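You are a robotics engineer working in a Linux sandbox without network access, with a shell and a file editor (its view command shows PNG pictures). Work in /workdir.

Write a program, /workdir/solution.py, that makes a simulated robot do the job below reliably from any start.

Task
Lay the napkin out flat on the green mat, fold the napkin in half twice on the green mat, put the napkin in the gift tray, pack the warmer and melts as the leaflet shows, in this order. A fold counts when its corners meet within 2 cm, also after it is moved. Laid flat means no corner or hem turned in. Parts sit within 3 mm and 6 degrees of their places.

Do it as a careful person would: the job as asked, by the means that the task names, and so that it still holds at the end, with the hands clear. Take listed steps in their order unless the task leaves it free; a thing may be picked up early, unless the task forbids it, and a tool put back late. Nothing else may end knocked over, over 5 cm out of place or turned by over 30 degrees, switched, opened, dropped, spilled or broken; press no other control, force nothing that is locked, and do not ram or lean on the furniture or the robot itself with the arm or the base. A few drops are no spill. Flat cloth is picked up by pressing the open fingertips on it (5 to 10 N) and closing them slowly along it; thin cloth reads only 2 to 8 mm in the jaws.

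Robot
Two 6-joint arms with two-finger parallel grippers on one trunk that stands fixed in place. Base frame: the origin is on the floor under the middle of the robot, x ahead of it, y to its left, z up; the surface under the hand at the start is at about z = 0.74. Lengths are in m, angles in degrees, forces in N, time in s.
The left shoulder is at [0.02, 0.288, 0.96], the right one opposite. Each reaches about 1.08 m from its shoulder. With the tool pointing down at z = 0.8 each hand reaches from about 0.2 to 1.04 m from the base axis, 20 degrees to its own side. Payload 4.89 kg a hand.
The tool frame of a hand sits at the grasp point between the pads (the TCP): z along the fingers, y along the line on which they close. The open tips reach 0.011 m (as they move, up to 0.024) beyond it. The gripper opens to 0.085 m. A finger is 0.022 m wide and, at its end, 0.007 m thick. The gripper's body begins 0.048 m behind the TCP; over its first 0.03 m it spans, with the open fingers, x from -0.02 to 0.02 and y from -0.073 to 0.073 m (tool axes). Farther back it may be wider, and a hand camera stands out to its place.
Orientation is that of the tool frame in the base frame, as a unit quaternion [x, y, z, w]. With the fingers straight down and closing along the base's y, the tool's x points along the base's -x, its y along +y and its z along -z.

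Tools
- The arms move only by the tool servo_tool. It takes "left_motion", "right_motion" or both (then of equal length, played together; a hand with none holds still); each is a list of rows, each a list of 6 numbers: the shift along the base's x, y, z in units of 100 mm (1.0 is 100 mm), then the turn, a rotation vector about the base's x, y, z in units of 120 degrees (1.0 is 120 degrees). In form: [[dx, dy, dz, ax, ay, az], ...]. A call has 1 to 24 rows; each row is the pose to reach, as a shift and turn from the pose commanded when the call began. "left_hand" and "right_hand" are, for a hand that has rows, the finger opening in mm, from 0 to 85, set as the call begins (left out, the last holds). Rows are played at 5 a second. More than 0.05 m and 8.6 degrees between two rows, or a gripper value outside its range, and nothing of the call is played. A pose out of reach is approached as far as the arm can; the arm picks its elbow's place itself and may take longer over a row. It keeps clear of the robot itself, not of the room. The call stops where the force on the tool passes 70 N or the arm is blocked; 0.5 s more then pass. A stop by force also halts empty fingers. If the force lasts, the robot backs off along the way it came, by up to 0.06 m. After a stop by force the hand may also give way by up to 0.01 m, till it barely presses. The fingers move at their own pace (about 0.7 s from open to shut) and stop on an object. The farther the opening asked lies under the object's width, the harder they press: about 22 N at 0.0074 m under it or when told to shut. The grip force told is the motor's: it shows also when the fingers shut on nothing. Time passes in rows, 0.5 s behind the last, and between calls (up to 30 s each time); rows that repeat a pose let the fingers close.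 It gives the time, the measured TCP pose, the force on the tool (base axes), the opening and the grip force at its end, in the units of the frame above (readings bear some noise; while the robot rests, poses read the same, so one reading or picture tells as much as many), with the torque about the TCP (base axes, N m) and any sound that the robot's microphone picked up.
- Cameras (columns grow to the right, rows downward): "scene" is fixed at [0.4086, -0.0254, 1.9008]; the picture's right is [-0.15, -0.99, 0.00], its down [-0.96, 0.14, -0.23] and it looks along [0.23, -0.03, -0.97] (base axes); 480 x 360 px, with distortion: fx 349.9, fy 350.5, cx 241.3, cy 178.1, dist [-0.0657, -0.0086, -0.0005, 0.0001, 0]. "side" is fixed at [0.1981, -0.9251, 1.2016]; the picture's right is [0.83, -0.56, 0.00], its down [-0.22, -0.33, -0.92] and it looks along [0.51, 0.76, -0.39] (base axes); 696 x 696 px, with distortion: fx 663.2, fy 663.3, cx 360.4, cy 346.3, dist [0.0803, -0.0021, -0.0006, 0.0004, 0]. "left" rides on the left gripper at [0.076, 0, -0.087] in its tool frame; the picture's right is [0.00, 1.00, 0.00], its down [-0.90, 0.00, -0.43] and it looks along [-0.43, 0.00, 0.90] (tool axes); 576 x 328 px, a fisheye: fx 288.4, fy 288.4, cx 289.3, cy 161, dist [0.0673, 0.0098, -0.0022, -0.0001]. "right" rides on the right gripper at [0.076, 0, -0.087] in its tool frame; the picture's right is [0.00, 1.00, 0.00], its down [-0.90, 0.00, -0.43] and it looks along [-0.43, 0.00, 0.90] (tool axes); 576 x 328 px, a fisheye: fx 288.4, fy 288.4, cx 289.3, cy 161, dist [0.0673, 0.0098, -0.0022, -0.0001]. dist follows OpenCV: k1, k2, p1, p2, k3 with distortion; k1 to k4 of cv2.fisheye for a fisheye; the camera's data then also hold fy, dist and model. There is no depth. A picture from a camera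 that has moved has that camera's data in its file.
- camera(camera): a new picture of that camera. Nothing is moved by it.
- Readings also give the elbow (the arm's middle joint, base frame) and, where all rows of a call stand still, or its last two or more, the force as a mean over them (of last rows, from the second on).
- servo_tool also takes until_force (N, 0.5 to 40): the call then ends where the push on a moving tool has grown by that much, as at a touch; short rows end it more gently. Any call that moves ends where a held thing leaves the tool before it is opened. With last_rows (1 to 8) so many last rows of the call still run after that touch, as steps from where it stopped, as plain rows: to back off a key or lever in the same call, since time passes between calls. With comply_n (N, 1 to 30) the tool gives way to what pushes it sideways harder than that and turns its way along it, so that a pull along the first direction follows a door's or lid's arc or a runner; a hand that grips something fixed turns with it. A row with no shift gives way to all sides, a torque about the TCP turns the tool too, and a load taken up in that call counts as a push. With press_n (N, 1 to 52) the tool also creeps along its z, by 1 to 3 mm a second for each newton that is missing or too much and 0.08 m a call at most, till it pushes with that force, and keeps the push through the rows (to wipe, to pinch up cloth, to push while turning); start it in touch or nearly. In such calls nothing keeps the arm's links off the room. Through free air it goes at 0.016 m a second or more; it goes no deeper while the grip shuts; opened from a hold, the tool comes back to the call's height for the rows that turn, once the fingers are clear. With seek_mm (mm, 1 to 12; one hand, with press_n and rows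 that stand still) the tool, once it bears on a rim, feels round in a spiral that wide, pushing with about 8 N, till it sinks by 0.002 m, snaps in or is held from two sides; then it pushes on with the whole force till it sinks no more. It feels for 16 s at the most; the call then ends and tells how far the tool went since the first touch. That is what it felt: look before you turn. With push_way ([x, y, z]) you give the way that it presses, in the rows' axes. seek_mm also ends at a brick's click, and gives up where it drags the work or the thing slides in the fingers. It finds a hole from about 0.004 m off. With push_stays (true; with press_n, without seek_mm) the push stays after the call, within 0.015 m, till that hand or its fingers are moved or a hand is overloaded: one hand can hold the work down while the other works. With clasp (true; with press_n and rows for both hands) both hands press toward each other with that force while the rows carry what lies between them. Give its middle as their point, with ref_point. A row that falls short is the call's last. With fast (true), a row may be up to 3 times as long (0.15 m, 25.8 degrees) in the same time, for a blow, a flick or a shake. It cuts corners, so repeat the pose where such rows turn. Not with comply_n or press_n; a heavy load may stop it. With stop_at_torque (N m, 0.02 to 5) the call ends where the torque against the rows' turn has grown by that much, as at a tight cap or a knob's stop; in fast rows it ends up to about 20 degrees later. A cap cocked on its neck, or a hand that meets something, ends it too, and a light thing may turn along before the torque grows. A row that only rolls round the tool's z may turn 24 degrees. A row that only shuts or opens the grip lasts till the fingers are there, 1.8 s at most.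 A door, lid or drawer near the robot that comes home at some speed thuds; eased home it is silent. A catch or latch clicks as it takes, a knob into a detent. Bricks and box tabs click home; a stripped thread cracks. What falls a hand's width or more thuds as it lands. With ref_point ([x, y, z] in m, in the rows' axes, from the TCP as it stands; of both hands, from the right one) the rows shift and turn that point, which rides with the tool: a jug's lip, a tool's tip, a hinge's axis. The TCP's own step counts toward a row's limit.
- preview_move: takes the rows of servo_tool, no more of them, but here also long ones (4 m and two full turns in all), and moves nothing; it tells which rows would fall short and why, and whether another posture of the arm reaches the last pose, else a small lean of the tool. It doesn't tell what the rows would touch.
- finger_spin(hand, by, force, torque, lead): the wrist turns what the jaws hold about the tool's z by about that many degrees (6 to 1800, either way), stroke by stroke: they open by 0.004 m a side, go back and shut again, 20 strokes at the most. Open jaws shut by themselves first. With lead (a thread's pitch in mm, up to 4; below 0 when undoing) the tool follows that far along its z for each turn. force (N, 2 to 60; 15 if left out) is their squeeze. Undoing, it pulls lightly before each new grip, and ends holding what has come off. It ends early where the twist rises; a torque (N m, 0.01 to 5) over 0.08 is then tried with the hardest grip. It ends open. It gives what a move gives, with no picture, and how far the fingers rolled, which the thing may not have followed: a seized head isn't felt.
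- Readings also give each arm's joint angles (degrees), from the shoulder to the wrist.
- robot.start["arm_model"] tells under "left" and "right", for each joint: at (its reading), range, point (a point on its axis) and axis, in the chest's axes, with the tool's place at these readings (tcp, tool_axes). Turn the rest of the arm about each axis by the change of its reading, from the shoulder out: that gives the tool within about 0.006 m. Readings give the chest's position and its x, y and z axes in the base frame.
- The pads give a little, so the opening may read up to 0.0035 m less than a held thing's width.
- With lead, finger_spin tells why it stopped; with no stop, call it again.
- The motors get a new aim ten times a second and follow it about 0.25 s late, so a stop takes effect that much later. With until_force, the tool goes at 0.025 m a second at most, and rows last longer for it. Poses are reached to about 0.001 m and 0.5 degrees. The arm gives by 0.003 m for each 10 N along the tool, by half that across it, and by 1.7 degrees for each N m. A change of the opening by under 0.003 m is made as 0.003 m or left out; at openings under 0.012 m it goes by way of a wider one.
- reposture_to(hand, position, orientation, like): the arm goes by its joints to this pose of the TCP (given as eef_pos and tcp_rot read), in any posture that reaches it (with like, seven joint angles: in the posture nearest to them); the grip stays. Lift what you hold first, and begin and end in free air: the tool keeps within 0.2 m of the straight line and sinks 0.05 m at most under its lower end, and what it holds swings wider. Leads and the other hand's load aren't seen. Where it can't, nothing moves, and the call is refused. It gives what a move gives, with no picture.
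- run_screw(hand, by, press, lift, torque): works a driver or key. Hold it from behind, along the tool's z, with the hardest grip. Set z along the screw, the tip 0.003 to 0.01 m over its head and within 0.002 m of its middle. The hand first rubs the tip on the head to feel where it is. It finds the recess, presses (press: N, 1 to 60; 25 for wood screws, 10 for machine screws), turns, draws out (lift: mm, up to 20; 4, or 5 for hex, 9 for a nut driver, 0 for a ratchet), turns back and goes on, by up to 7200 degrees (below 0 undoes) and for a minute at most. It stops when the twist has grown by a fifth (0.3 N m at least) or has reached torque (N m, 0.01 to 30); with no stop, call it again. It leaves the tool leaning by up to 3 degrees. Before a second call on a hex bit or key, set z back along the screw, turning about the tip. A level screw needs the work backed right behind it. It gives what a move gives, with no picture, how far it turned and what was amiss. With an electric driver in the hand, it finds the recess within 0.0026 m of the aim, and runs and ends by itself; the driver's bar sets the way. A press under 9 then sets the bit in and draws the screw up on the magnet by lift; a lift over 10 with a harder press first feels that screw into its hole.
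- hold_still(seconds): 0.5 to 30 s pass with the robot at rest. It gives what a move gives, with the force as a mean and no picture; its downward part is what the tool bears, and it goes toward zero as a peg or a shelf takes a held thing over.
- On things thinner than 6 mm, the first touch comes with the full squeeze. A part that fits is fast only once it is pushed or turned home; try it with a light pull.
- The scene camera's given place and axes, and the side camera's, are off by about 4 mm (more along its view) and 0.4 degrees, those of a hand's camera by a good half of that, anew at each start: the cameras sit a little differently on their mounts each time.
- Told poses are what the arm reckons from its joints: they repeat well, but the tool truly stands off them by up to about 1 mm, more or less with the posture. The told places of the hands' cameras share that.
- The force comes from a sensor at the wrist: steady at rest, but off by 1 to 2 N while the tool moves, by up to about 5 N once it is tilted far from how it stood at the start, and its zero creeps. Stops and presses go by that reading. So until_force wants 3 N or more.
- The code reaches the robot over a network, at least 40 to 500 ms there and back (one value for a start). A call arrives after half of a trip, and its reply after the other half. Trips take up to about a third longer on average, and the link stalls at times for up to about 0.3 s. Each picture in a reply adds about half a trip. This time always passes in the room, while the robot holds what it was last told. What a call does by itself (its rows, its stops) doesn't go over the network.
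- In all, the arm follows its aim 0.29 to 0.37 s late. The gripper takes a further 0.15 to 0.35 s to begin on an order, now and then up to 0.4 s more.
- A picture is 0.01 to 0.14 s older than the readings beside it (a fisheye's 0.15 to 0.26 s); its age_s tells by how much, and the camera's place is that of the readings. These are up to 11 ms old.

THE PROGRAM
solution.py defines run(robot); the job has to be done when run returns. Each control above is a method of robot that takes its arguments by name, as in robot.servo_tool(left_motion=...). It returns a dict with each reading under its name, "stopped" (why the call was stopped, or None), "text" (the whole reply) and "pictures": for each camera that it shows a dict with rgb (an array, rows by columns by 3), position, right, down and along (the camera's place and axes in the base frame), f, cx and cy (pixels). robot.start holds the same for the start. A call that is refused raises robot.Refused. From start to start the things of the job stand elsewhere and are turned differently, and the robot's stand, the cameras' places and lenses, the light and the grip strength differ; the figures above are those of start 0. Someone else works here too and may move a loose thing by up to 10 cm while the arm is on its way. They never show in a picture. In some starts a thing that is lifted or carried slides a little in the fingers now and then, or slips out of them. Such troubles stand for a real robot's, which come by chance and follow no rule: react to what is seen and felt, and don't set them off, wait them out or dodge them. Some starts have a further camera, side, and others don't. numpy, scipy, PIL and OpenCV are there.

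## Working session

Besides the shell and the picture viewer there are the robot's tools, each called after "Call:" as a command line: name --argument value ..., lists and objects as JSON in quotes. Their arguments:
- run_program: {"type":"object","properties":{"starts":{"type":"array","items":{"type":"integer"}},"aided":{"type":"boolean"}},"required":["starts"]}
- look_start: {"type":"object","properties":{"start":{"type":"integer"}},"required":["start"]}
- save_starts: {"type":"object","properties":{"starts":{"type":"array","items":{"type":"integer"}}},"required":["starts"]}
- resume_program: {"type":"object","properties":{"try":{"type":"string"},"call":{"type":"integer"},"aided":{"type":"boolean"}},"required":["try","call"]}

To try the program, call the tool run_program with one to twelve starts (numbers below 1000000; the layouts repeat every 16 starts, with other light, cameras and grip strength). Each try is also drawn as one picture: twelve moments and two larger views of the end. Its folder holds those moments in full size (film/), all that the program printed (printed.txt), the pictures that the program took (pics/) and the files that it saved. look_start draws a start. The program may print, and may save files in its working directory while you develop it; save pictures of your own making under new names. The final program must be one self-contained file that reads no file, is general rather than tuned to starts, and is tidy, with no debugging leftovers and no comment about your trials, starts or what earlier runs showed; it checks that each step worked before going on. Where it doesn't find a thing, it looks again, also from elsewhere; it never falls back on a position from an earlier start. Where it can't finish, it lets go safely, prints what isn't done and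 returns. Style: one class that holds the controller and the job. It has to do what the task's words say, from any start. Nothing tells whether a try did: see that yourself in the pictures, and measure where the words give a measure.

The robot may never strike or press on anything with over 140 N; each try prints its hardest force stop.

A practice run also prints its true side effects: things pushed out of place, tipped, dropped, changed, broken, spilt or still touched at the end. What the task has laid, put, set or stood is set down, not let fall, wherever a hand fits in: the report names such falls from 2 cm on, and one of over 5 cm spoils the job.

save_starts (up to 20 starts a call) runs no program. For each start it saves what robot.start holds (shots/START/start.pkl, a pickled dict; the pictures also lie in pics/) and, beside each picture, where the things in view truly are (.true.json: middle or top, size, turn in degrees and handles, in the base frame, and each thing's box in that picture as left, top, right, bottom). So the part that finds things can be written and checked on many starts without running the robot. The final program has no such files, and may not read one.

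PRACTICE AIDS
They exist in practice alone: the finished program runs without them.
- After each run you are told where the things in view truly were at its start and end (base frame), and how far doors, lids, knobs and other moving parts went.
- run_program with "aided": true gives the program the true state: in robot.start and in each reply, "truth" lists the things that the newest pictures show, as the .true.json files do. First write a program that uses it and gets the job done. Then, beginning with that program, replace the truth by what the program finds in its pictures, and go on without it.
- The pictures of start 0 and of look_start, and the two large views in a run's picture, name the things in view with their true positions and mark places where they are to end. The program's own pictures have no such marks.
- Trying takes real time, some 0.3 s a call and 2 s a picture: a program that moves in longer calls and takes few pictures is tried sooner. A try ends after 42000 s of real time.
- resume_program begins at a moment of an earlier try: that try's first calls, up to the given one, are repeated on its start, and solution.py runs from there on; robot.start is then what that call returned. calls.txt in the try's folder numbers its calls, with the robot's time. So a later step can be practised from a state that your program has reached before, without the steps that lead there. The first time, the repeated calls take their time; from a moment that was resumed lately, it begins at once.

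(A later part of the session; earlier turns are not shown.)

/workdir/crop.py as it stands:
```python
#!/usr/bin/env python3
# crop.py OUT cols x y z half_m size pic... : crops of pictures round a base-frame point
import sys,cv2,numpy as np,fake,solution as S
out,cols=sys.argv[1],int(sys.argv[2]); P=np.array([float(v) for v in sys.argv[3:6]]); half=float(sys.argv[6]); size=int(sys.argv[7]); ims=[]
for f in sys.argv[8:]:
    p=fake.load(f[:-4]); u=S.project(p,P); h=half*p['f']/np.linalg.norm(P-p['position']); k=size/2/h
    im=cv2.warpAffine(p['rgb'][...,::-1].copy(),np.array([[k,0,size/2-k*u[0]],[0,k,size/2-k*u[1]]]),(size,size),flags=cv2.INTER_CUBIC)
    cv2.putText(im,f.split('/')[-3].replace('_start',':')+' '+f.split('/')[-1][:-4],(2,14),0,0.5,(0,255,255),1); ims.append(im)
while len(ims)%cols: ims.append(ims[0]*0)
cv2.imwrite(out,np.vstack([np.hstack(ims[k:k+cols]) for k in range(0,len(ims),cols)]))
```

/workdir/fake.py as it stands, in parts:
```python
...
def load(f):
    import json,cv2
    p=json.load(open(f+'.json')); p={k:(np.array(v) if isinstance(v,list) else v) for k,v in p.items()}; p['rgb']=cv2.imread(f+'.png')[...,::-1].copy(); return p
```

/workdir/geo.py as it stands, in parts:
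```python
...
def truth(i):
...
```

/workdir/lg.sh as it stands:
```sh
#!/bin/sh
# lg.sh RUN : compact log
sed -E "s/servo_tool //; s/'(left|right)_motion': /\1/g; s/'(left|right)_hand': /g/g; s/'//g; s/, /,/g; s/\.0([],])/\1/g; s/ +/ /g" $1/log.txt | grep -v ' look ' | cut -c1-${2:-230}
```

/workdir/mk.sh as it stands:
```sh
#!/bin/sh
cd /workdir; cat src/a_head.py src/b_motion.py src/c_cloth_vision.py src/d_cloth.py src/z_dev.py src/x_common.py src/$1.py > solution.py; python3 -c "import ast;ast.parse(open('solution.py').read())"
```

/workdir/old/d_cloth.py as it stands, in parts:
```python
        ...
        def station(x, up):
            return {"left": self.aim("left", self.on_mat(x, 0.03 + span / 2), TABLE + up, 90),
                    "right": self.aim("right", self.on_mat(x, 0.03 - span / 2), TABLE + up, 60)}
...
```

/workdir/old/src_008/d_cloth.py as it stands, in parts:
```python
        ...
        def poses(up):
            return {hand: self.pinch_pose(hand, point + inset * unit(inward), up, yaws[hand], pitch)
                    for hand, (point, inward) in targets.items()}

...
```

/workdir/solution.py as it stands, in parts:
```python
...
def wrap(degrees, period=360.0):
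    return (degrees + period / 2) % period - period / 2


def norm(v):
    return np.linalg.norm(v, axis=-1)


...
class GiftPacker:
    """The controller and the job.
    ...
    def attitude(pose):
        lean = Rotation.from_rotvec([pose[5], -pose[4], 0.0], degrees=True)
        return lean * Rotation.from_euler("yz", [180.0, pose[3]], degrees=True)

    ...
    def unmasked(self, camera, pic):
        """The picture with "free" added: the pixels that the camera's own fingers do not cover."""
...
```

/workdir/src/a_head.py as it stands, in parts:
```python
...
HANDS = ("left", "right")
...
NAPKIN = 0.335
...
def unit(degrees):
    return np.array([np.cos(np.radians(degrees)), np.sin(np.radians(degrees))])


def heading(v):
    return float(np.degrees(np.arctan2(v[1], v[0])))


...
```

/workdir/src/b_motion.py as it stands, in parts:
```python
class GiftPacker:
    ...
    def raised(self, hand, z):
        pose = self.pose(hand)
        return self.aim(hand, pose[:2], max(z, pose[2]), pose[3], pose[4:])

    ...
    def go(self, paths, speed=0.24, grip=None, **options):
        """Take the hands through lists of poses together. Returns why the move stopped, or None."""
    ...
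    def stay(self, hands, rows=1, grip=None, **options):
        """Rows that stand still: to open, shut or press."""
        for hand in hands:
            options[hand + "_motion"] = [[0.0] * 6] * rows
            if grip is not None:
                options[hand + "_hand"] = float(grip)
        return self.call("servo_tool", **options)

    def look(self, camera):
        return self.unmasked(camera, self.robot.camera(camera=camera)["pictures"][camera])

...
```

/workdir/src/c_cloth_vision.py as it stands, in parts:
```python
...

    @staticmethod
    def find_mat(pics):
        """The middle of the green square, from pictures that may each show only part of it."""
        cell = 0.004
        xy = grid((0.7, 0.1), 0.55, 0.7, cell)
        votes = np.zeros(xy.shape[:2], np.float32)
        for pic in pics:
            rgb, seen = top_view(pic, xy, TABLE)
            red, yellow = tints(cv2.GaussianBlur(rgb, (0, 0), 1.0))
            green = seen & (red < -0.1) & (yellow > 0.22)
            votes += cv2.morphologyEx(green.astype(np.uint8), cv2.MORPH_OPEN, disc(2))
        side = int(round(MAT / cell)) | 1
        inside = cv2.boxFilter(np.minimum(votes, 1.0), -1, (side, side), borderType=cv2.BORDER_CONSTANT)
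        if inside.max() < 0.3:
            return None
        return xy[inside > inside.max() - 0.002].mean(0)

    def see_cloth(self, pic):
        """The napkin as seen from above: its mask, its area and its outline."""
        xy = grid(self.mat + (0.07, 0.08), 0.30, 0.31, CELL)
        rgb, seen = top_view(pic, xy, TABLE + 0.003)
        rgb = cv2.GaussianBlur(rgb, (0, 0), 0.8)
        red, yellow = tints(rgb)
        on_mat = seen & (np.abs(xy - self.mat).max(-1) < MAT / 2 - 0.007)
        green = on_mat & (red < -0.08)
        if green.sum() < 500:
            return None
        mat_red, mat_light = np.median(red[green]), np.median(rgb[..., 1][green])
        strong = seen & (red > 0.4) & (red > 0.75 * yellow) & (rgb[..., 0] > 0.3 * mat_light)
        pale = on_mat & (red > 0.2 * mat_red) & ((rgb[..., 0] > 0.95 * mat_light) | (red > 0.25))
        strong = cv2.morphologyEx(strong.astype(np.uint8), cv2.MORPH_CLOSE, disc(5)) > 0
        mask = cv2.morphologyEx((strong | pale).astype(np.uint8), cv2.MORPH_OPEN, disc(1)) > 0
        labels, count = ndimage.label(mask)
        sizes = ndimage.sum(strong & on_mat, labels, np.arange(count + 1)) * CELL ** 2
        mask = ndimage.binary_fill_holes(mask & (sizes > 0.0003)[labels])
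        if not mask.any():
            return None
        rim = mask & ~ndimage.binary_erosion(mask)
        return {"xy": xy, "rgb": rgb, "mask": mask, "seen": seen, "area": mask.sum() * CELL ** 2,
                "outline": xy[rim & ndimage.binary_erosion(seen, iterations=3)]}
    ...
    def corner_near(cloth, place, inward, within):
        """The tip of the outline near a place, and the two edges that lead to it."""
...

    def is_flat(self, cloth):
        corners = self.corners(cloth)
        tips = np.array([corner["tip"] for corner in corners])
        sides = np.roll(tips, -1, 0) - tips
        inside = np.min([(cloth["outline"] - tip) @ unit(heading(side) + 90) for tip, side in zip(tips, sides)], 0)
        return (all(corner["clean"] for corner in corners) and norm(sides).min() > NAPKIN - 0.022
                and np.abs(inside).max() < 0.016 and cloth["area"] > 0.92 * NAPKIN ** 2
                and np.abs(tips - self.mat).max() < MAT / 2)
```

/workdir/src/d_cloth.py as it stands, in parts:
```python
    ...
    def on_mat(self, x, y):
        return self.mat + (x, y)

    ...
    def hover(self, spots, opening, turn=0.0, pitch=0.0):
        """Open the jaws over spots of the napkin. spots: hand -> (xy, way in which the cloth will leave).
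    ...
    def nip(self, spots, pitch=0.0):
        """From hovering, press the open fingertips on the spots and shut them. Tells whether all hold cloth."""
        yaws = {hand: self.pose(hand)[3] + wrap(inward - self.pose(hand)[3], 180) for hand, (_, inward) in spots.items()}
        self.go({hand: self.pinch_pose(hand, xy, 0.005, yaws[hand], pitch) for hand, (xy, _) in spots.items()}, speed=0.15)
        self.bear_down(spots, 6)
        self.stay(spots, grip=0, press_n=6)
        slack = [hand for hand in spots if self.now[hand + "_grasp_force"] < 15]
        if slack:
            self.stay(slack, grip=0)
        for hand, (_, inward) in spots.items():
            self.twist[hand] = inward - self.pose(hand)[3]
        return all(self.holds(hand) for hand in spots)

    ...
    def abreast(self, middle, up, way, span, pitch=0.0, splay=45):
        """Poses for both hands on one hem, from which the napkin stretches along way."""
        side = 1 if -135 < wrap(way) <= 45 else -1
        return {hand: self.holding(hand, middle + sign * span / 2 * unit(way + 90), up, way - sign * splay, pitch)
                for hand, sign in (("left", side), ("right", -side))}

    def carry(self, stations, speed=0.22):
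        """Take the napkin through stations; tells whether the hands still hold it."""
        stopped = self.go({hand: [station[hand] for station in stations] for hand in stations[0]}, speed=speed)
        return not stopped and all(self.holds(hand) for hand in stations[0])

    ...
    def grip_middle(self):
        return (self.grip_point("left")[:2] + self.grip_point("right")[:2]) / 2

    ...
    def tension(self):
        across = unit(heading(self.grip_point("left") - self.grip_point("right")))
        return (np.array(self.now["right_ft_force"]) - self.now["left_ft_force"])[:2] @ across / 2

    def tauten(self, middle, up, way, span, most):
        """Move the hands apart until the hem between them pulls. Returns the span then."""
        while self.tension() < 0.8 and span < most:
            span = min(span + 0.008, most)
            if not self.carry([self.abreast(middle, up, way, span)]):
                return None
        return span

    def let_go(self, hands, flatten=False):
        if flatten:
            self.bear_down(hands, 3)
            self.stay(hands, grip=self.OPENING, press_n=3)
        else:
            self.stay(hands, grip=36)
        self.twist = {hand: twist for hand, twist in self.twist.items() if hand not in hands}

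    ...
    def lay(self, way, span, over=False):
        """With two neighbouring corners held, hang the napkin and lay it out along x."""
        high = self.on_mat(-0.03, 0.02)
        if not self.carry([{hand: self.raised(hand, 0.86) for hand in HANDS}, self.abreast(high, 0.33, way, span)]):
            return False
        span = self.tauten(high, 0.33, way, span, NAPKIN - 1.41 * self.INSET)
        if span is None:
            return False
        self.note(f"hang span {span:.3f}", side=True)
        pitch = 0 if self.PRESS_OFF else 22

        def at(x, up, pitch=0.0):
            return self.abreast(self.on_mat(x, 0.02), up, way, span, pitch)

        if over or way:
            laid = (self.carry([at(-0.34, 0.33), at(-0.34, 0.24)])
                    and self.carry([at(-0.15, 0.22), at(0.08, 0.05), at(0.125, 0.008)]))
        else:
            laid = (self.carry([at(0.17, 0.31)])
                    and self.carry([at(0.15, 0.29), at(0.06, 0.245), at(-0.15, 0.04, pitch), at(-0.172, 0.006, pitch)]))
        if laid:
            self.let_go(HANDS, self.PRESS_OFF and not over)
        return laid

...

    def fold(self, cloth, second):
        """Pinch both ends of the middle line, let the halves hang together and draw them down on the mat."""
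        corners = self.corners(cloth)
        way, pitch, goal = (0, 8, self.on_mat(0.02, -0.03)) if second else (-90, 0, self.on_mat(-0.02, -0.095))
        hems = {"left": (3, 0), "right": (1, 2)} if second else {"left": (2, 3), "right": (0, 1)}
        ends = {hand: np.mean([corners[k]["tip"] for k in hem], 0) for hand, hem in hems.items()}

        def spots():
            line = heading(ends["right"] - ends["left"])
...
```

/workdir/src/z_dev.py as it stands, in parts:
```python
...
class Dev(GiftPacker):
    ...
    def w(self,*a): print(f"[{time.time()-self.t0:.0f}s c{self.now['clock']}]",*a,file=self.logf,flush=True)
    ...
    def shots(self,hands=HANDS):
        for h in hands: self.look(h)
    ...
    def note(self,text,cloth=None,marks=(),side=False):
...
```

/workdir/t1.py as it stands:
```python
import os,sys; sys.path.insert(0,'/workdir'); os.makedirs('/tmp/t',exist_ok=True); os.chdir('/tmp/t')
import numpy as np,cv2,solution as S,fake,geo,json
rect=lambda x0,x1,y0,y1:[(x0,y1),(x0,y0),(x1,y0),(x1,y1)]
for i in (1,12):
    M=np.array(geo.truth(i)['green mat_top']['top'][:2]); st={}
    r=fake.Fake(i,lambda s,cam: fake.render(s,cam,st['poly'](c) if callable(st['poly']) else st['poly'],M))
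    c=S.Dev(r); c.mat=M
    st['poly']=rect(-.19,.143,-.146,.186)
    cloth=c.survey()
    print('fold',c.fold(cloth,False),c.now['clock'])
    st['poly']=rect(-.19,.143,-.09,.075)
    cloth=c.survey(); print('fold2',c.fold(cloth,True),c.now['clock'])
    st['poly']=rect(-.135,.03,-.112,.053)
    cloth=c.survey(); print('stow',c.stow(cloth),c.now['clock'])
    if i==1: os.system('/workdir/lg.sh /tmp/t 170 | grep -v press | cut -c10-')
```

View /workdir/v/a.png

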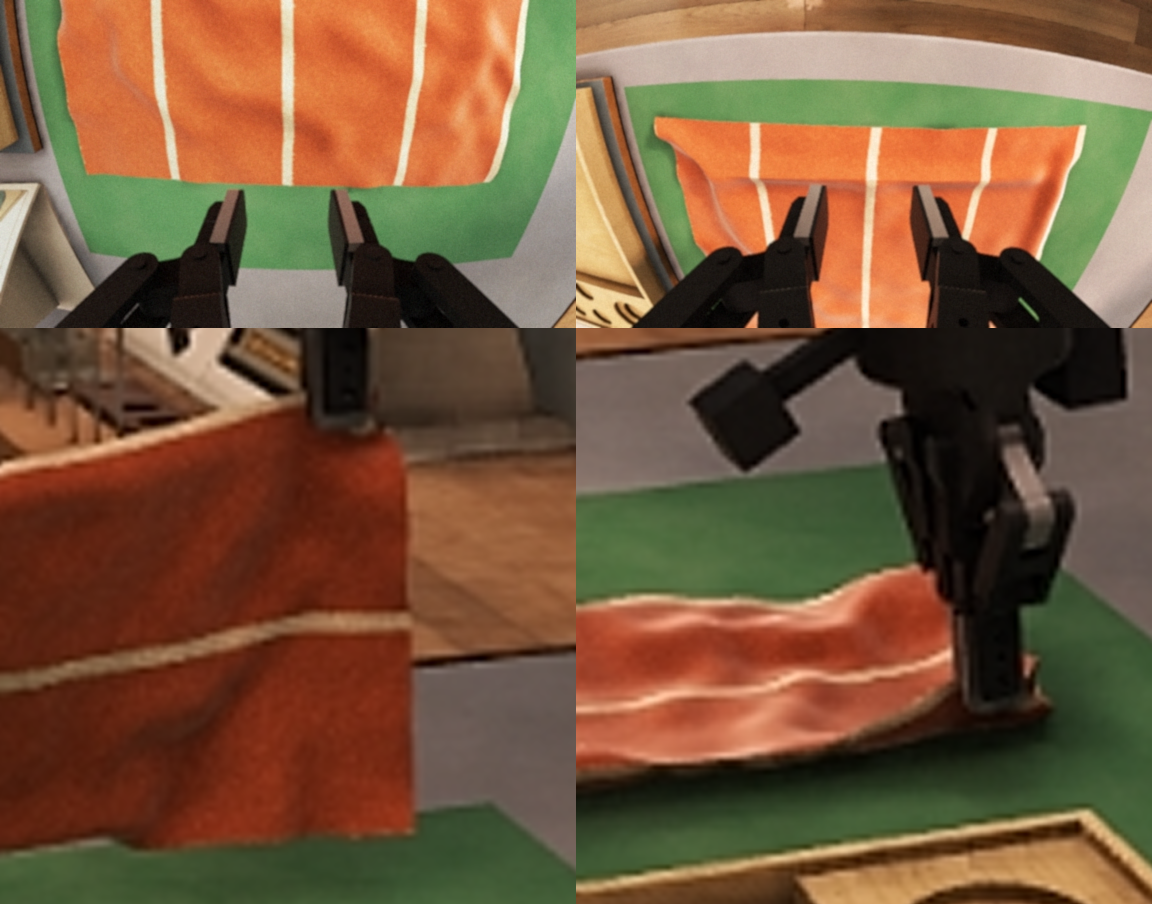

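```bash
cd /workdir
python3 - <<'E'
s=open('/workdir/src/d_cloth.py').read()
s=s.replace("""        slack = [hand for hand in spots if self.now[hand + "_grasp_force"] < 15]
        if slack:
            self.stay(slack, grip=0)
""","")
a=s.index("    def tauten("); b=s.index("    def let_go(")
s=s[:a]+'''    def tauten(self, station, span, most, step=0.004):
        """Move the hands apart until the cloth between them pulls. station: span -> poses. Returns the span then."""
        slack = self.tension()
        while self.tension() < slack + 0.9 and span < most:
            span = min(span + step, most)
            if not self.carry([station(span)]):
                return None
        return span

'''+s[b:]
s=s.replace("span = self.tauten(high, 0.33, way, span, NAPKIN - 1.41 * self.INSET)","span = self.tauten(lambda span: self.abreast(high, 0.33, way, span), span, NAPKIN - 1.41 * self.INSET, 0.008)")
a=s.index("    def fold(self, cloth, second)")
s=s[:a]+'''    def hem_tips(self, hand, corners, hem):
        """A close look at the two corners of a hem."""
        seen = self.see_cloth(self.look(hand))
        near = [seen and self.corner_near(seen, corners[k]["tip"], corners[k]["inward"], 0.025) for k in hem]
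        return np.array([corner["tip"] for corner in near]) if all(near) else None

    def fold(self, cloth, second):
        """Pinch both ends of the middle line, let the halves hang together and draw them down on the mat."""
        corners = self.corners(cloth)
        way, pitch, goal = (0, 8, self.on_mat(0.02, -0.03)) if second else (-90, 0, self.on_mat(-0.02, -0.095))
        hems = {"left": (3, 0), "right": (1, 2)} if second else {"left": (2, 3), "right": (0, 1)}
        tips = {hand: np.array([corners[k]["tip"] for k in hem]) for hand, hem in hems.items()}

        def spots():
            left, right = tips["left"].mean(0), tips["right"].mean(0)
            line = heading(tips["left"][1] - tips["left"][0]) + 90 if second else heading(right - left)
            length = (right - left) @ unit(line)
            return {"left": (left + 0.02 * unit(line), line),
                    "right": (left + (length - (0.014 if second else 0.02)) * unit(line), line + 180)}

        self.hover(spots(), self.OPENING + 6 * second, pitch=pitch)
        for hand in HANDS:
            old = tips[hand]
            tips[hand] = self.hem_tips(hand, corners, hems[hand])
            self.w("tips", hand, np.round((old - self.mat) * 1000).tolist(), np.round((tips[hand] - self.mat) * 1000).tolist())
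        if any(pair is None for pair in tips.values()) or not self.nip(spots(), pitch):
            return False
        start, span = self.grip_middle(), self.span()

        def at(origin, along, up, wide=None):
            return self.abreast(origin + along * unit(way), up, way, wide or span, pitch, splay=90)

        if not self.carry([at(start, 0.0, 0.06), at(start, 0.0, 0.19)], 0.14):
            return False
        self.note("lifted", side=True)
        span = self.tauten(lambda wide: at(start, 0.0, 0.19, wide), span, span + (0.008 if second else 0.016))
        if span is None or not self.carry([at(goal, -0.23, 0.19)], 0.16):
            return False
        self.note("hang", side=True)
        self.shots()
        if not self.carry([at(goal, -0.22, 0.16), at(goal, -0.14, 0.135), at(goal, -0.09, 0.1), at(goal, 0.0, 0.011 + 0.005 * second)], 0.14):
            return False
        self.note("down", side=True)
        self.stay(HANDS, grip=24)
        self.ridge = goal, span
        if second:
            self.carry([at(goal, 0.0, 0.1)], 0.12)
        else:
            self.carry([at(goal, 0.04, 0.009), at(goal, 0.045, 0.09)], 0.1)
        self.note("off", side=True)
        return True

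    def stow(self, cloth):
        """Take the folded napkin by its last fold and draw it over the tray's rim into the bay."""
        start, span = self.ridge
        bay = self.on_mat(-0.113, -0.355)

        def at(origin, along, up):
            return self.abreast(origin + (along, 0.0), up, 0, span, 8, splay=90)

        self.go({hand: [self.raised(hand, 0.86), pose] for hand, pose in at(start, 0.0, 0.08).items()}, grip=dict.fromkeys(HANDS, 50))
        self.shots()
        self.carry([at(start, 0.0, 0.013)], 0.12)
        self.stay(HANDS, grip=0)
        if not self.carry([at(start, -0.04, 0.08), at(start, -0.1, 0.22), at(bay, -0.16, 0.22)], 0.16):
            return False
        self.note("hang", side=True)
        if not self.carry([at(bay, -0.16, 0.165), at(bay, -0.05, 0.14), at(bay, 0.03, 0.075), at(bay, 0.066, 0.034)], 0.12):
            return False
        self.note("down", side=True)
        self.stay(HANDS, grip=24)
        return True
'''
open('/workdir/src/d_cloth.py','w').write(s)
E
./mk.sh run3; python3 t1.py | tail -6
```

```text
fold True 23.5
fold2 True 46.0
stow True 65.4
fold True 23.5
fold2 True 46.2
stow True 65.6
```

Call:
resume_program --try "006_start1" --call 57 --aided true

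```text
start 1: the program ran to its end; ended at 224 s after 62 calls; force stops 0; side effects: none; picture: runs/010_start1/film.png
truly, at the start (base frame, m): napkin middle [0.806, 0.08, 0.762], its own corners [[0.712, 0.128, 0.741], [0.775, 0.023, 0.741], [0.767, 0.044, 0.778], [0.95, 0.137, 0.741]], 23% lying open; green mat top [0.798, 0.148, 0.74], turned -90.0 degrees; gift tray top [0.685, -0.207, 0.758], turned -90.0 degrees; beeswax tealight middle [0.638, -0.377, 0.764], turned -90.0 degrees; melt warmer middle [0.819, -0.397, 0.781], turned -90.0 degrees; warmer dish middle [0.833, -0.477, 0.762], turned -19.0 degrees; pink wax melt middle [0.881, -0.359, 0.762], turned -55.0 degrees; green wax melt middle [0.729, -0.372, 0.762], turned -90.0 degrees; orange wax melt middle [0.659, -0.512, 0.762], turned -90.0 degrees; purple wax melt middle [0.691, -0.423, 0.762], turned -19.0 degrees; red wax melt middle [0.569, -0.381, 0.762], turned 104.0 degrees; gift tray middle [0.732, -0.207, 0.765], turned -90.0 degrees; gift board middle [0.736, -0.322, 0.746], turned -90.0 degrees; gift leaflet middle [1.047, -0.301, 0.873], turned -86.0 degrees
truly, at the end (base frame, m): napkin middle [0.677, -0.204, 0.761], its own corners [[0.602, -0.124, 0.761], [0.607, -0.141, 0.761], [0.592, -0.125, 0.764], [0.596, -0.125, 0.765]], 26% lying open; green mat top [0.798, 0.148, 0.74], turned -90.0 degrees; gift tray top [0.685, -0.207, 0.758], turned -90.0 degrees; beeswax tealight middle [0.639, -0.377, 0.764], turned -90.0 degrees; melt warmer middle [0.819, -0.397, 0.781], turned -90.0 degrees; warmer dish middle [0.833, -0.477, 0.762], turned -19.0 degrees; pink wax melt middle [0.881, -0.359, 0.762], turned -55.0 degrees; green wax melt middle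 [0.729, -0.372, 0.762], turned -90.0 degrees; orange wax melt middle [0.659, -0.512, 0.762], turned -90.0 degrees; purple wax melt middle [0.691, -0.423, 0.762], turned -19.0 degrees; red wax melt middle [0.569, -0.381, 0.762], turned 104.0 degrees; gift tray middle [0.732, -0.207, 0.765], turned -90.0 degrees; gift board middle [0.736, -0.322, 0.746], turned -90.0 degrees; gift leaflet middle [1.047, -0.301, 0.873], turned -86.0 degrees
```

```bash
cd /workdir; ./lg.sh runs/010_start1 215 | grep -E ' N[0-9]|tips|\{left1,right1\}|g0' | cut -c1-200 | sed -E 's/^\[[0-9]+s //'; P=runs/010_start1/pics; python3 crop.py v/s.png 4 0.74 0.05 0.8 0.26 420 $P/*_side.png $(ls $P/*_right.png | tail -1)
```

```text
c134.2] {left1,right1} |l [0.6883,0.1686,1.1701][0,0,0] F[-0.2,0.1,-0.5] w0.0846 g0.1 |r [0.6282,-0.2926,1.0002][-0,0,-0] F[-0.1,0.3,-0.2] w0.085 g0.0
c135.2] {left1,g85,right1,g85.0} |l [0.6882,0.1686,1.17][0,0,0] F[-0.3,0.1,-0.8] w0.0846 g0.1 |r [0.6282,-0.2926,1.0003][-0,0,-0] F[0,0.2,-0.4] w0.085 g0.1
c135.2] N1 flat area 0.1062 TRUE open 0.93 top 0.756 [[126,146,1],[127,-186,3],[-196,-189,5],[-201,140,1]]
c138.4] {left11,g38,right11,g38.0} |l [0.8985,0.1247,0.8387][1,2,-0] F[0.3,0.1,-0.2] w0.0378 g0.0 |r [0.6178,0.1184,0.8381][2,-0,-0] F[-0.2,-0.2,0.1] w0.0378 g0.0
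c138.4] tips left [[124,-187],[120,143]] [[126,-190],[121,146]]
c138.4] tips right [[-203,132],[-197,-195]] [[-203,137],[-200,-189]]
c140.3] {left4,right4} |l [0.9019,0.1258,0.7677][1,0,0] F[0.2,-0.2,0.1] w0.0378 g0.0 |r [0.6165,0.1221,0.768][1,0,0] F[0.2,0.2,0.3] w0.0378 g0.1
c141.7] {press_n: 6,left3,right3} |l [0.9019,0.1259,0.7639][1,0,0] F[-1.1,0.3,5.1] w0.0378 g0.1 |r [0.6167,0.1223,0.7638][1,0,0] F[-0.5,-1.2,5.5] w0.0378 g0.5
c147.5] {press_n: 6,left1,g0,right1,g0.0} |l [0.9023,0.1256,0.7652][1,0,-0] F[-0.9,0.3,6.5] w0.002 g25.7 |r [0.6173,0.1224,0.7651][1,0,0] F[-0.6,0.6,5.7] w0.0031 g2.8
c149.9] N2 lifted TRUE open 0.16 top 0.939 [[125,-17,67],[122,-47,33],[-195,-31,31],[-186,-25,31]]
c151.1] {left1,right1} |l [0.9025,0.1241,0.9527][-0,4,-1] F[0,-0.2,-0.6] w0.002 g25.5 |r [0.6152,0.1242,0.953][0,0,0] F[0.2,-0.2,-0.4] w0.002 g25.5
c152] {left1,right1} |l [0.9047,0.1244,0.9529][0,4,-1] F[0.4,0,-0.2] w0.002 g25.8 |r [0.6143,0.124,0.9531][0,0,0] F[0.3,0,-0.6] w0.002 g25.8
c153] {left1,right1} |l [0.9065,0.1254,0.9535][-0,5,-2] F[0.4,-0.3,-0.4] w0.002 g25.6 |r [0.6111,0.1235,0.953][-0,0,-0] F[0.7,-0.4,-0.4] w0.002 g26.8
c154] {left1,right1} |l [0.9081,0.125,0.9524][0,6,-2] F[0,-0.2,0] w0.002 g25.9 |r [0.6089,0.1246,0.9532][0,0,0] F[0.6,-0.3,-0.3] w0.002 g25.9
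c155.9] N3 hang TRUE open 0.11 top 0.943 [[148,111,61],[143,108,37],[-175,126,35],[-169,130,35]]
c159.6] N4 down TRUE open 0.48 top 0.764 [[158,50,1],[138,42,1],[-178,53,1],[-174,59,1]]
c161.5] {left1,g24,right1,g24.0} |l [0.9255,0.054,0.7736][0,8,-3] F[0.3,0.1,0] w0.0242 g0.1 |r [0.6278,0.0533,0.7736][0,-0,-0] F[0.3,0.1,-0.1] w0.0242 g0.0
c163.9] {left8,right8} |l [0.9234,0.01,0.8518][-0,13,-6] F[0.6,-0.6,-0.2] w0.0242 g0.0 |r [0.6276,0.008,0.8529][0,0,-0] F[0,-0.3,-0.6] w0.0242 g0.1
c163.9] N5 off TRUE open 0.5 top 0.758 [[156,50,2],[138,42,1],[-178,53,1],[-174,59,1]]
c166.8] {left10,right10} |l [0.6882,0.1688,1.1704][0,0,-0] F[0.6,0.1,-0.1] w0.0242 g0.0 |r [0.6276,-0.2924,1.0004][-0,-0,0] F[-0.1,0.4,-0.5] w0.0242 g0.1
c168.6] {left1,g85,right1,g85.0} |l [0.6884,0.1689,1.1706][0,0,-0] F[0.5,0,-0.2] w0.085 g0.0 |r [0.6274,-0.2926,1.0003][0,-0,0] F[0.1,0.2,-0.2] w0.085 g0.1
c168.6] N6 fold1 area 0.0562 TRUE open 0.5 top 0.758 [[156,50,2],[138,42,1],[-178,53,1],[-174,59,1]]
c172.1] {left13,g44,right13,g44.0} |l [0.7858,0.1783,0.839][-92,-0,-8] F[0.2,0,-0.3] w0.0441 g0.1 |r [0.7817,0.049,0.8384][88,0,8] F[0.1,-0.2,0.3] w0.0441 g0.2
c172.1] tips left [[154,42],[-178,53]] [[154,50],[-173,59]]
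c172.1] tips right [[-182,-111],[151,-111]] [[-191,-105],[159,-106]]
c174.1] {left4,right4} |l [0.7879,0.1859,0.7696][-92,-0,-8] F[0.4,0,0.2] w0.0441 g0.1 |r [0.7847,0.0533,0.7701][89,0,8] F[0.3,0.2,0.2] w0.0441 g0.1
c175.4] {press_n: 6,left3,right3} |l [0.7878,0.1853,0.7648][-92,0,-8] F[0.8,0.8,5.8] w0.0445 g0.7 |r [0.7848,0.054,0.7643][89,0,8] F[0.1,-0.5,3.8] w0.0441 g0.0
c176.8] {press_n: 6,left3,right3} |l [0.7877,0.1853,0.7648][-92,-0,-8] F[1,0.8,5.3] w0.0445 g1.2 |r [0.785,0.0546,0.7642][88,0,8] F[-0.1,-1,6] w0.0441 g0.4
c182.6] {press_n: 6,left1,g0,right1,g0.0} |l [0.788,0.1848,0.767][-92,0,-8] F[1.4,1,5.4] w0.0039 g3.6 |r [0.7851,0.0549,0.7664][88,0,8] F[-0.8,-0.3,6] w0.0043 g7.1
c184.9] N7 lifted TRUE open 0.06 top 0.942 [[-15,49,41],[-17,35,41],[-22,55,32],[-29,56,36]]
c186.1] {left1,right1} |l [0.786,0.1861,0.9541][-90,0,-8] F[0.2,-1.1,-0.7] w0.0035 g3.8 |r [0.7864,0.0529,0.9541][90,-0,8] F[0,1.4,0] w0.0039 g6.3
c188.4] N8 hang TRUE open 0.05 top 0.944 [[-213,48,44],[-215,33,45],[-220,52,35],[-225,54,39]]
c192.1] N9 down TRUE open 0.24 top 0.769 [[-114,56,4],[-117,35,2],[-134,54,4],[-132,55,5]]
c193.6] {left1,g24,right1,g24.0} |l [0.8184,0.185,0.7806][-90,0,-8] F[0.4,0.2,0] w0.0238 g0.1 |r [0.8179,0.0515,0.7803][90,0,8] F[0.2,0.2,0.3] w0.0242 g0.1
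c195.4] {left5,right5} |l [0.8177,0.1854,0.8641][-90,0,-8] F[0.5,0,-1] w0.0238 g0.1 |r [0.8177,0.0504,0.8646][90,0,8] F[0.4,0,0] w0.0242 g0.0
c195.4] N10 off TRUE open 0.26 top 0.757 [[-114,56,4],[-117,35,2],[-134,54,4],[-132,55,4]]
c198.9] {left13,right13} |l [0.6881,0.1682,1.1695][-0,0,0] F[0.5,0.1,-0.2] w0.0238 g0.0 |r [0.6283,-0.2923,1.0001][-0,0,0] F[0,0.1,-0.5] w0.0242 g0.1
c200.7] {left1,g85,right1,g85.0} |l [0.688,0.1682,1.1698][0,0,0] F[0.5,-0.1,0] w0.085 g0.1 |r [0.6285,-0.2922,1.0001][-0,0,0] F[0.4,0.2,0.1] w0.085 g0.0
c200.7] N11 fold2 area 0.0297 TRUE open 0.26 top 0.757 [[-114,56,4],[-117,35,2],[-134,54,4],[-132,55,4]]
c204.2] {left13,g50,right13,g50.0} |l [0.8175,0.1849,0.8445][-90,-0,-8] F[0.5,-0.2,-0.5] w0.0499 g0.0 |r [0.8172,0.0514,0.8435][90,0,8] F[0.3,-0.1,0.6] w0.0503 g0.0
c206.1] {left4,right4} |l [0.8186,0.1845,0.7774][-90,0,-8] F[0.4,0.2,0.2] w0.0499 g0.0 |r [0.818,0.051,0.7775][90,0,8] F[0.3,-0.1,0.6] w0.0503 g0.1
c208.1] {left1,g0,right1,g0.0} |l [0.8185,0.1845,0.7775][-90,0,-8] F[0.5,0.2,0.2] w0.0016 g26.3 |r [0.8179,0.0509,0.7774][90,0,8] F[0.3,0.3,0.2] w0.0016 g25.5
c213.1] N12 hang TRUE open 0.05 top 0.963 [[-282,-279,63],[-285,-292,64],[-291,-276,53],[-295,-273,59]]
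c217] N13 down TRUE open 0.25 top 0.778 [[-196,-272,21],[-190,-289,21],[-205,-273,24],[-202,-273,24]]
c218.7] {left1,g24,right1,g24.0} |l [0.7511,-0.1392,0.7981][-90,0,-8] F[0.3,0.1,0] w0.0238 g0.1 |r [0.7516,-0.2737,0.7982][90,0,8] F[0.2,-0.2,0.5] w0.0238 g0.0
c220.1] {left3,right3} |l [0.7513,-0.1395,0.8801][-90,0,-8] F[0.5,-0.5,-0.2] w0.0238 g0.1 |r [0.7513,-0.2739,0.8798][90,0,8] F[0.5,-0.2,-0.2] w0.0238 g0.1
c223.4] {left13,right13,g85.0} |l [0.6783,0.4182,0.9999][-0,0,-0] F[-0.1,0.1,-0.5] w0.0238 g0.2 |r [0.6584,-0.2068,0.9808][-0,0,0] F[0,-0.2,-0.6] w0.0846 g0.1
c223.4] N14 end TRUE open 0.26 top 0.776 [[-196,-272,21],[-191,-289,21],[-206,-273,24],[-202,-273,25]]
```

View /workdir/v/s.png

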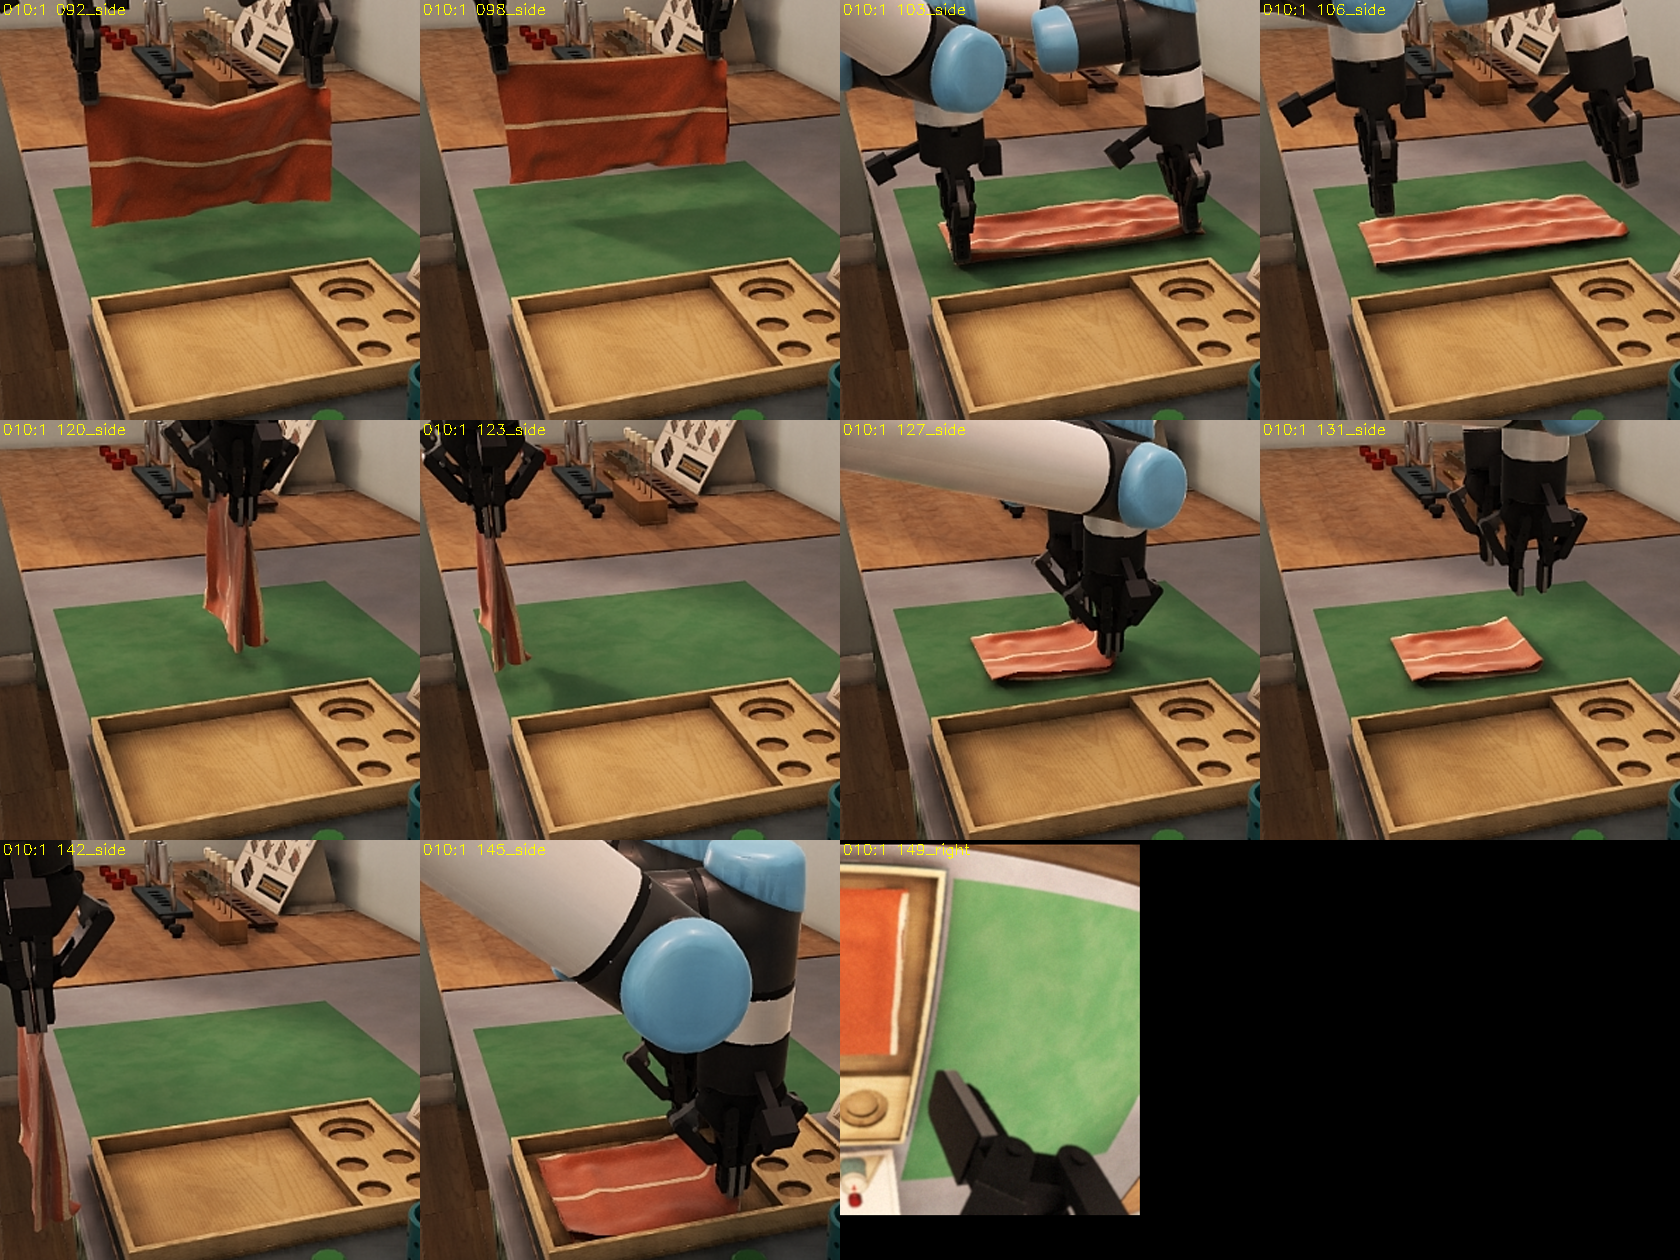

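```bash
cd /workdir
cat > ds.py <<'E'
"""iterate over saved looks with truth: yields (run, pic, rec)"""
import json,glob,os,numpy as np,fake,solution as S
def looks(pattern):
    for d in sorted(glob.glob('/workdir/runs/'+pattern)):
        if not os.path.exists(d+'/truth.txt'): continue
        recs=[json.loads(l) for l in open(d+'/truth.txt')]
        fs=sorted([f for f in glob.glob(d+'/pics/*.json') if not os.path.basename(f).startswith('000')],key=lambda f:int(os.path.basename(f).split('_')[0]))
        pics=[(f,json.load(open(f))['position']) for f in fs]; k=0
        for r in recs:
            for j in range(k,len(pics)):
                if np.allclose(pics[j][1],r['pos'],atol=2e-4) and pics[j][0].endswith(r['cam']+'.json'):
                    k=j+1; yield os.path.basename(d),pics[j][0][:-5],r; break
class R0: start={}
def ctl(rec):
    c=S.GiftPacker(R0); c.mat=np.array(rec['mat']); c.now={}
    for h in S.HANDS:
        p=rec[h][0]; c.now[h+'_eef_pos']=p[:3]; c.now[h+'_tcp_rot']=c.attitude(p).as_quat(); c.now[h+'_width']=rec[h][1]
    return c
def true(rec,name):
    for t in rec['truth'] or []:
        if t['name']==name and 'top' not in t: return t
E
cat > t2.py <<'E'
import ds,fake,numpy as np,solution as S,sys
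from solution import norm,unit,heading,wrap
for run,f,r in ds.looks(sys.argv[1]):
    n=ds.true(r,'napkin')
    if r['cam']!='left' or r['left'][0][2]<1.15 or not n or n['lies_open']<0.55: continue
    c=ds.ctl(r); cl=c.see_cloth(c.unmasked('left',fake.load(f))); P=np.array(n['own_corners']); out=[]
    K=c.corners(cl)
    for k in K:
        d=norm(P[:,:2]-k['tip']).min()
        out.append(f"{d*1000:3.0f}|a{k['angle']:3.0f} g{k.get('gap',0)*1000:2.0f} w{k.get('wide',0):3.0f}{'*' if k['clean'] else ' '}")
    T=np.array([k['tip'] for k in K])
    print(run[:3],run[9:],f[-8:-5],n['lies_open'],f"{cl['area']:.4f}",c.is_flat(cl)*'FLAT',' ; '.join(out),np.round(norm(np.roll(T,-1,0)-T)*1000).astype(int))
E
python3 - <<'E'
s=open('/workdir/src/c_cloth_vision.py').read()
a=s.index("    @staticmethod\n    def corner_near"); b=s.index("    def is_flat")
s=s[:a].rstrip()+'''

    @staticmethod
    def edges_round(outline, tip, inward, nearest, farthest):
        """The angle between the two edges at some distance from a tip, and the point where they would meet."""
        ring = outline[(norm(outline - tip) > nearest) & (norm(outline - tip) < farthest)]
        across = (ring - tip) @ unit(inward + 90)
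        edges = []
        for points in (ring[across > 0], ring[across <= 0]):
            if len(points) < 8:
                return 0.0, tip
            middle = points.mean(0)
            way = np.linalg.svd(points - middle, full_matrices=False)[2][0]
            edges.append((middle, way * np.sign(way @ (middle - tip))))
        (first, one), (second, other) = edges
        angle = abs(wrap(heading(one) - heading(other)))
        if not 30 < angle < 150:
            return angle, tip
        return angle, first + one * np.linalg.solve(np.column_stack([one, -other]), second - first)[0]

    def corner_near(self, cloth, place, inward, within):
        """The tip of the outline near a place, and how far it is from being a plain square corner."""
        outline = cloth["outline"]
        near = outline[norm(outline - place) < within]
        if len(near) < 8:
            return None
        tip = near[np.argmin(near @ unit(inward))]
        angle = self.edges_round(outline, tip, inward, 0.008, 0.04)[0]
        wide, apex = self.edges_round(outline, tip, inward, 0.04, 0.11)
        gap = norm(apex - tip)
        flaw = max(abs(angle - 87) / 24, abs(wide - 90) / 16, gap / 0.012)
        return {"tip": tip, "inward": inward, "angle": angle, "wide": wide, "gap": gap, "flaw": flaw, "clean": flaw < 1}

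    def corners(self, cloth):
        """The four corners of a napkin that lies roughly square, counterclockwise from the near left one."""
        turn = wrap(cv2.minAreaRect(cloth["outline"].astype(np.float32) * 1000)[2], 90)
        return [self.corner_near(cloth, self.mat, inward, 1.0) for inward in turn - 45 + 90 * np.arange(4)]

'''+s[b:]
open('/workdir/src/c_cloth_vision.py','w').write(s)
E
./mk.sh run3; python3 t2.py '0[01][089]_*'
```

```text
008 0 094 0.8 0.0883    8|a 49 g 5 w 56  ;  17|a 77 g20 w101  ;   2|a 86 g 5 w 87* ;   8|a 91 g 3 w 92* [305 297 327 270]
008 0 111 0.77 0.0855    4|a 63 g 7 w 62  ;  25|a 83 g10 w101* ;   2|a 82 g 4 w 83* ;   8|a 92 g 5 w 86* [305 291 317 282]
008 12 150 0.77 0.0867    2|a 94 g 3 w 90* ;   7|a101 g14 w 93  ;  29|a101 g 9 w 98* ;  42|a146 g 9 w108  [315 274 269 248]Traceback (most recent call last):
  File "/workdir/t2.py", line 12, in <module>
    print(run[:3],run[9:],f[-8:-5],n['lies_open'],f"{cl['area']:.4f}",c.is_flat(cl)*'FLAT',' ; '.join(out),np.round(norm(np.roll(T,-1,0)-T)*1000).astype(int))
                                                                      ~~~~~~~~~~~~~^~~~~~~
TypeError: can't multiply sequence by non-int of type 'numpy.bool'
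```

```bash
cd /workdir; sed -i "s/c.is_flat(cl)\*'FLAT'/bool(c.is_flat(cl))*'FLAT'/" t2.py; python3 t2.py '0[01][0456789]_*' 2>&1 | tail -n +4 | head -40
```

```text
                           ~^^^^^^^^
KeyError: 'left'
```

```bash
cd /workdir; python3 t2.py '0[01][089]_*' 2>&1 | tail -n +4 | head -40; cat > t3.py <<'E'
import fake,numpy as np,solution as S,ds
c=S.GiftPacker(ds.R0)
for f in ['006_start1/pics/077_left','007_start1/pics/098_left','005_start1/pics/087_left','005_start1/pics/067_left']:
    c.mat=np.array([.798,.148]); p=fake.load('/workdir/runs/'+f); p['free']=np.full((328,576),255,np.uint8); cl=c.see_cloth(p); K=c.corners(cl); T=np.array([k['tip'] for k in K])
    print(f,c.is_flat(cl),round(cl['area'],4),[f"a{k['angle']:3.0f} g{k.get('gap',0)*1000:2.0f} w{k.get('wide',0):3.0f}{'*' if k['clean'] else ' '}" for k in K],np.round(S.norm(np.roll(T,-1,0)-T)*1000).astype(int))
E
python3 t3.py
```

```text
008 13 070 0.94 0.1061 FLAT   7|a 85 g 4 w 89* ;   4|a 93 g 7 w 94* ;   5|a102 g 6 w 93* ;   5|a 97 g 6 w 92* [313 327 323 317]
008 2 088 0.66 0.0749    0|a 31 g22 w 89  ;   4|a 76 g 4 w 87* ;   7|a 88 g 2 w 95* ; 138|a107 g 2 w111  [282 326 191 317]
008 2 104 0.66 0.0752    3|a 32 g24 w 92  ;   4|a 69 g 8 w 88* ;   9|a 89 g 6 w 88* ; 138|a108 g 5 w112  [279 321 186 339]
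008 4 108 0.62 0.0708   57|a 98 g 5 w114  ;   2|a 90 g 3 w 92* ;  24|a 79 g 9 w 90* ;  55|a 43 g32 w 74  [220 285 272 257]
008 7 077 0.79 0.0910    9|a 27 g22 w107  ;   2|a100 g 5 w 86* ;   1|a 92 g 3 w 92* ;  74|a141 g56 w 75  [302 331 262 272]
008 8 133 0.72 0.0828    2|a 28 g21 w 87  ;   2|a 89 g 4 w 88* ;   4|a 94 g 2 w 94* ; 113|a103 g 7 w114  [308 330 208 321]
009 1 082 0.93 0.1062    8|a 80 g 2 w 88* ;   6|a 64 g12 w 92  ;   3|a 93 g 5 w 93* ;   7|a 89 g 8 w 88* [327 321 330 323]
010 1 082 0.93 0.1062    8|a 80 g 2 w 88* ;   6|a 64 g12 w 92  ;   3|a 93 g 5 w 93* ;   7|a 89 g 8 w 88* [327 321 330 323]
006_start1/pics/077_left False 0.1062 ['a 82 g 0 w 88*', 'a 62 g12 w 91 ', 'a 93 g 4 w 94*', 'a 86 g 9 w 88*'] [326 321 332 323]
007_start1/pics/098_left False 0.053 ['a 94 g 4 w 92*', 'a 94 g16 w 90 ', 'a 90 g 3 w 90*', 'a 76 g 5 w 90*'] [160 322 149 341]
005_start1/pics/087_left False 0.0945 ['a 99 g 8 w 86*', 'a 92 g 2 w 91*', 'a 39 g24 w102 ', 'a 64 g12 w 96 '] [333 296 315 282]
005_start1/pics/067_left False 0.1058 ['a 75 g 9 w 87*', 'a107 g 4 w 95*', 'a 90 g 3 w 90*', 'a103 g18 w 91 '] [332 317 324 298]
```

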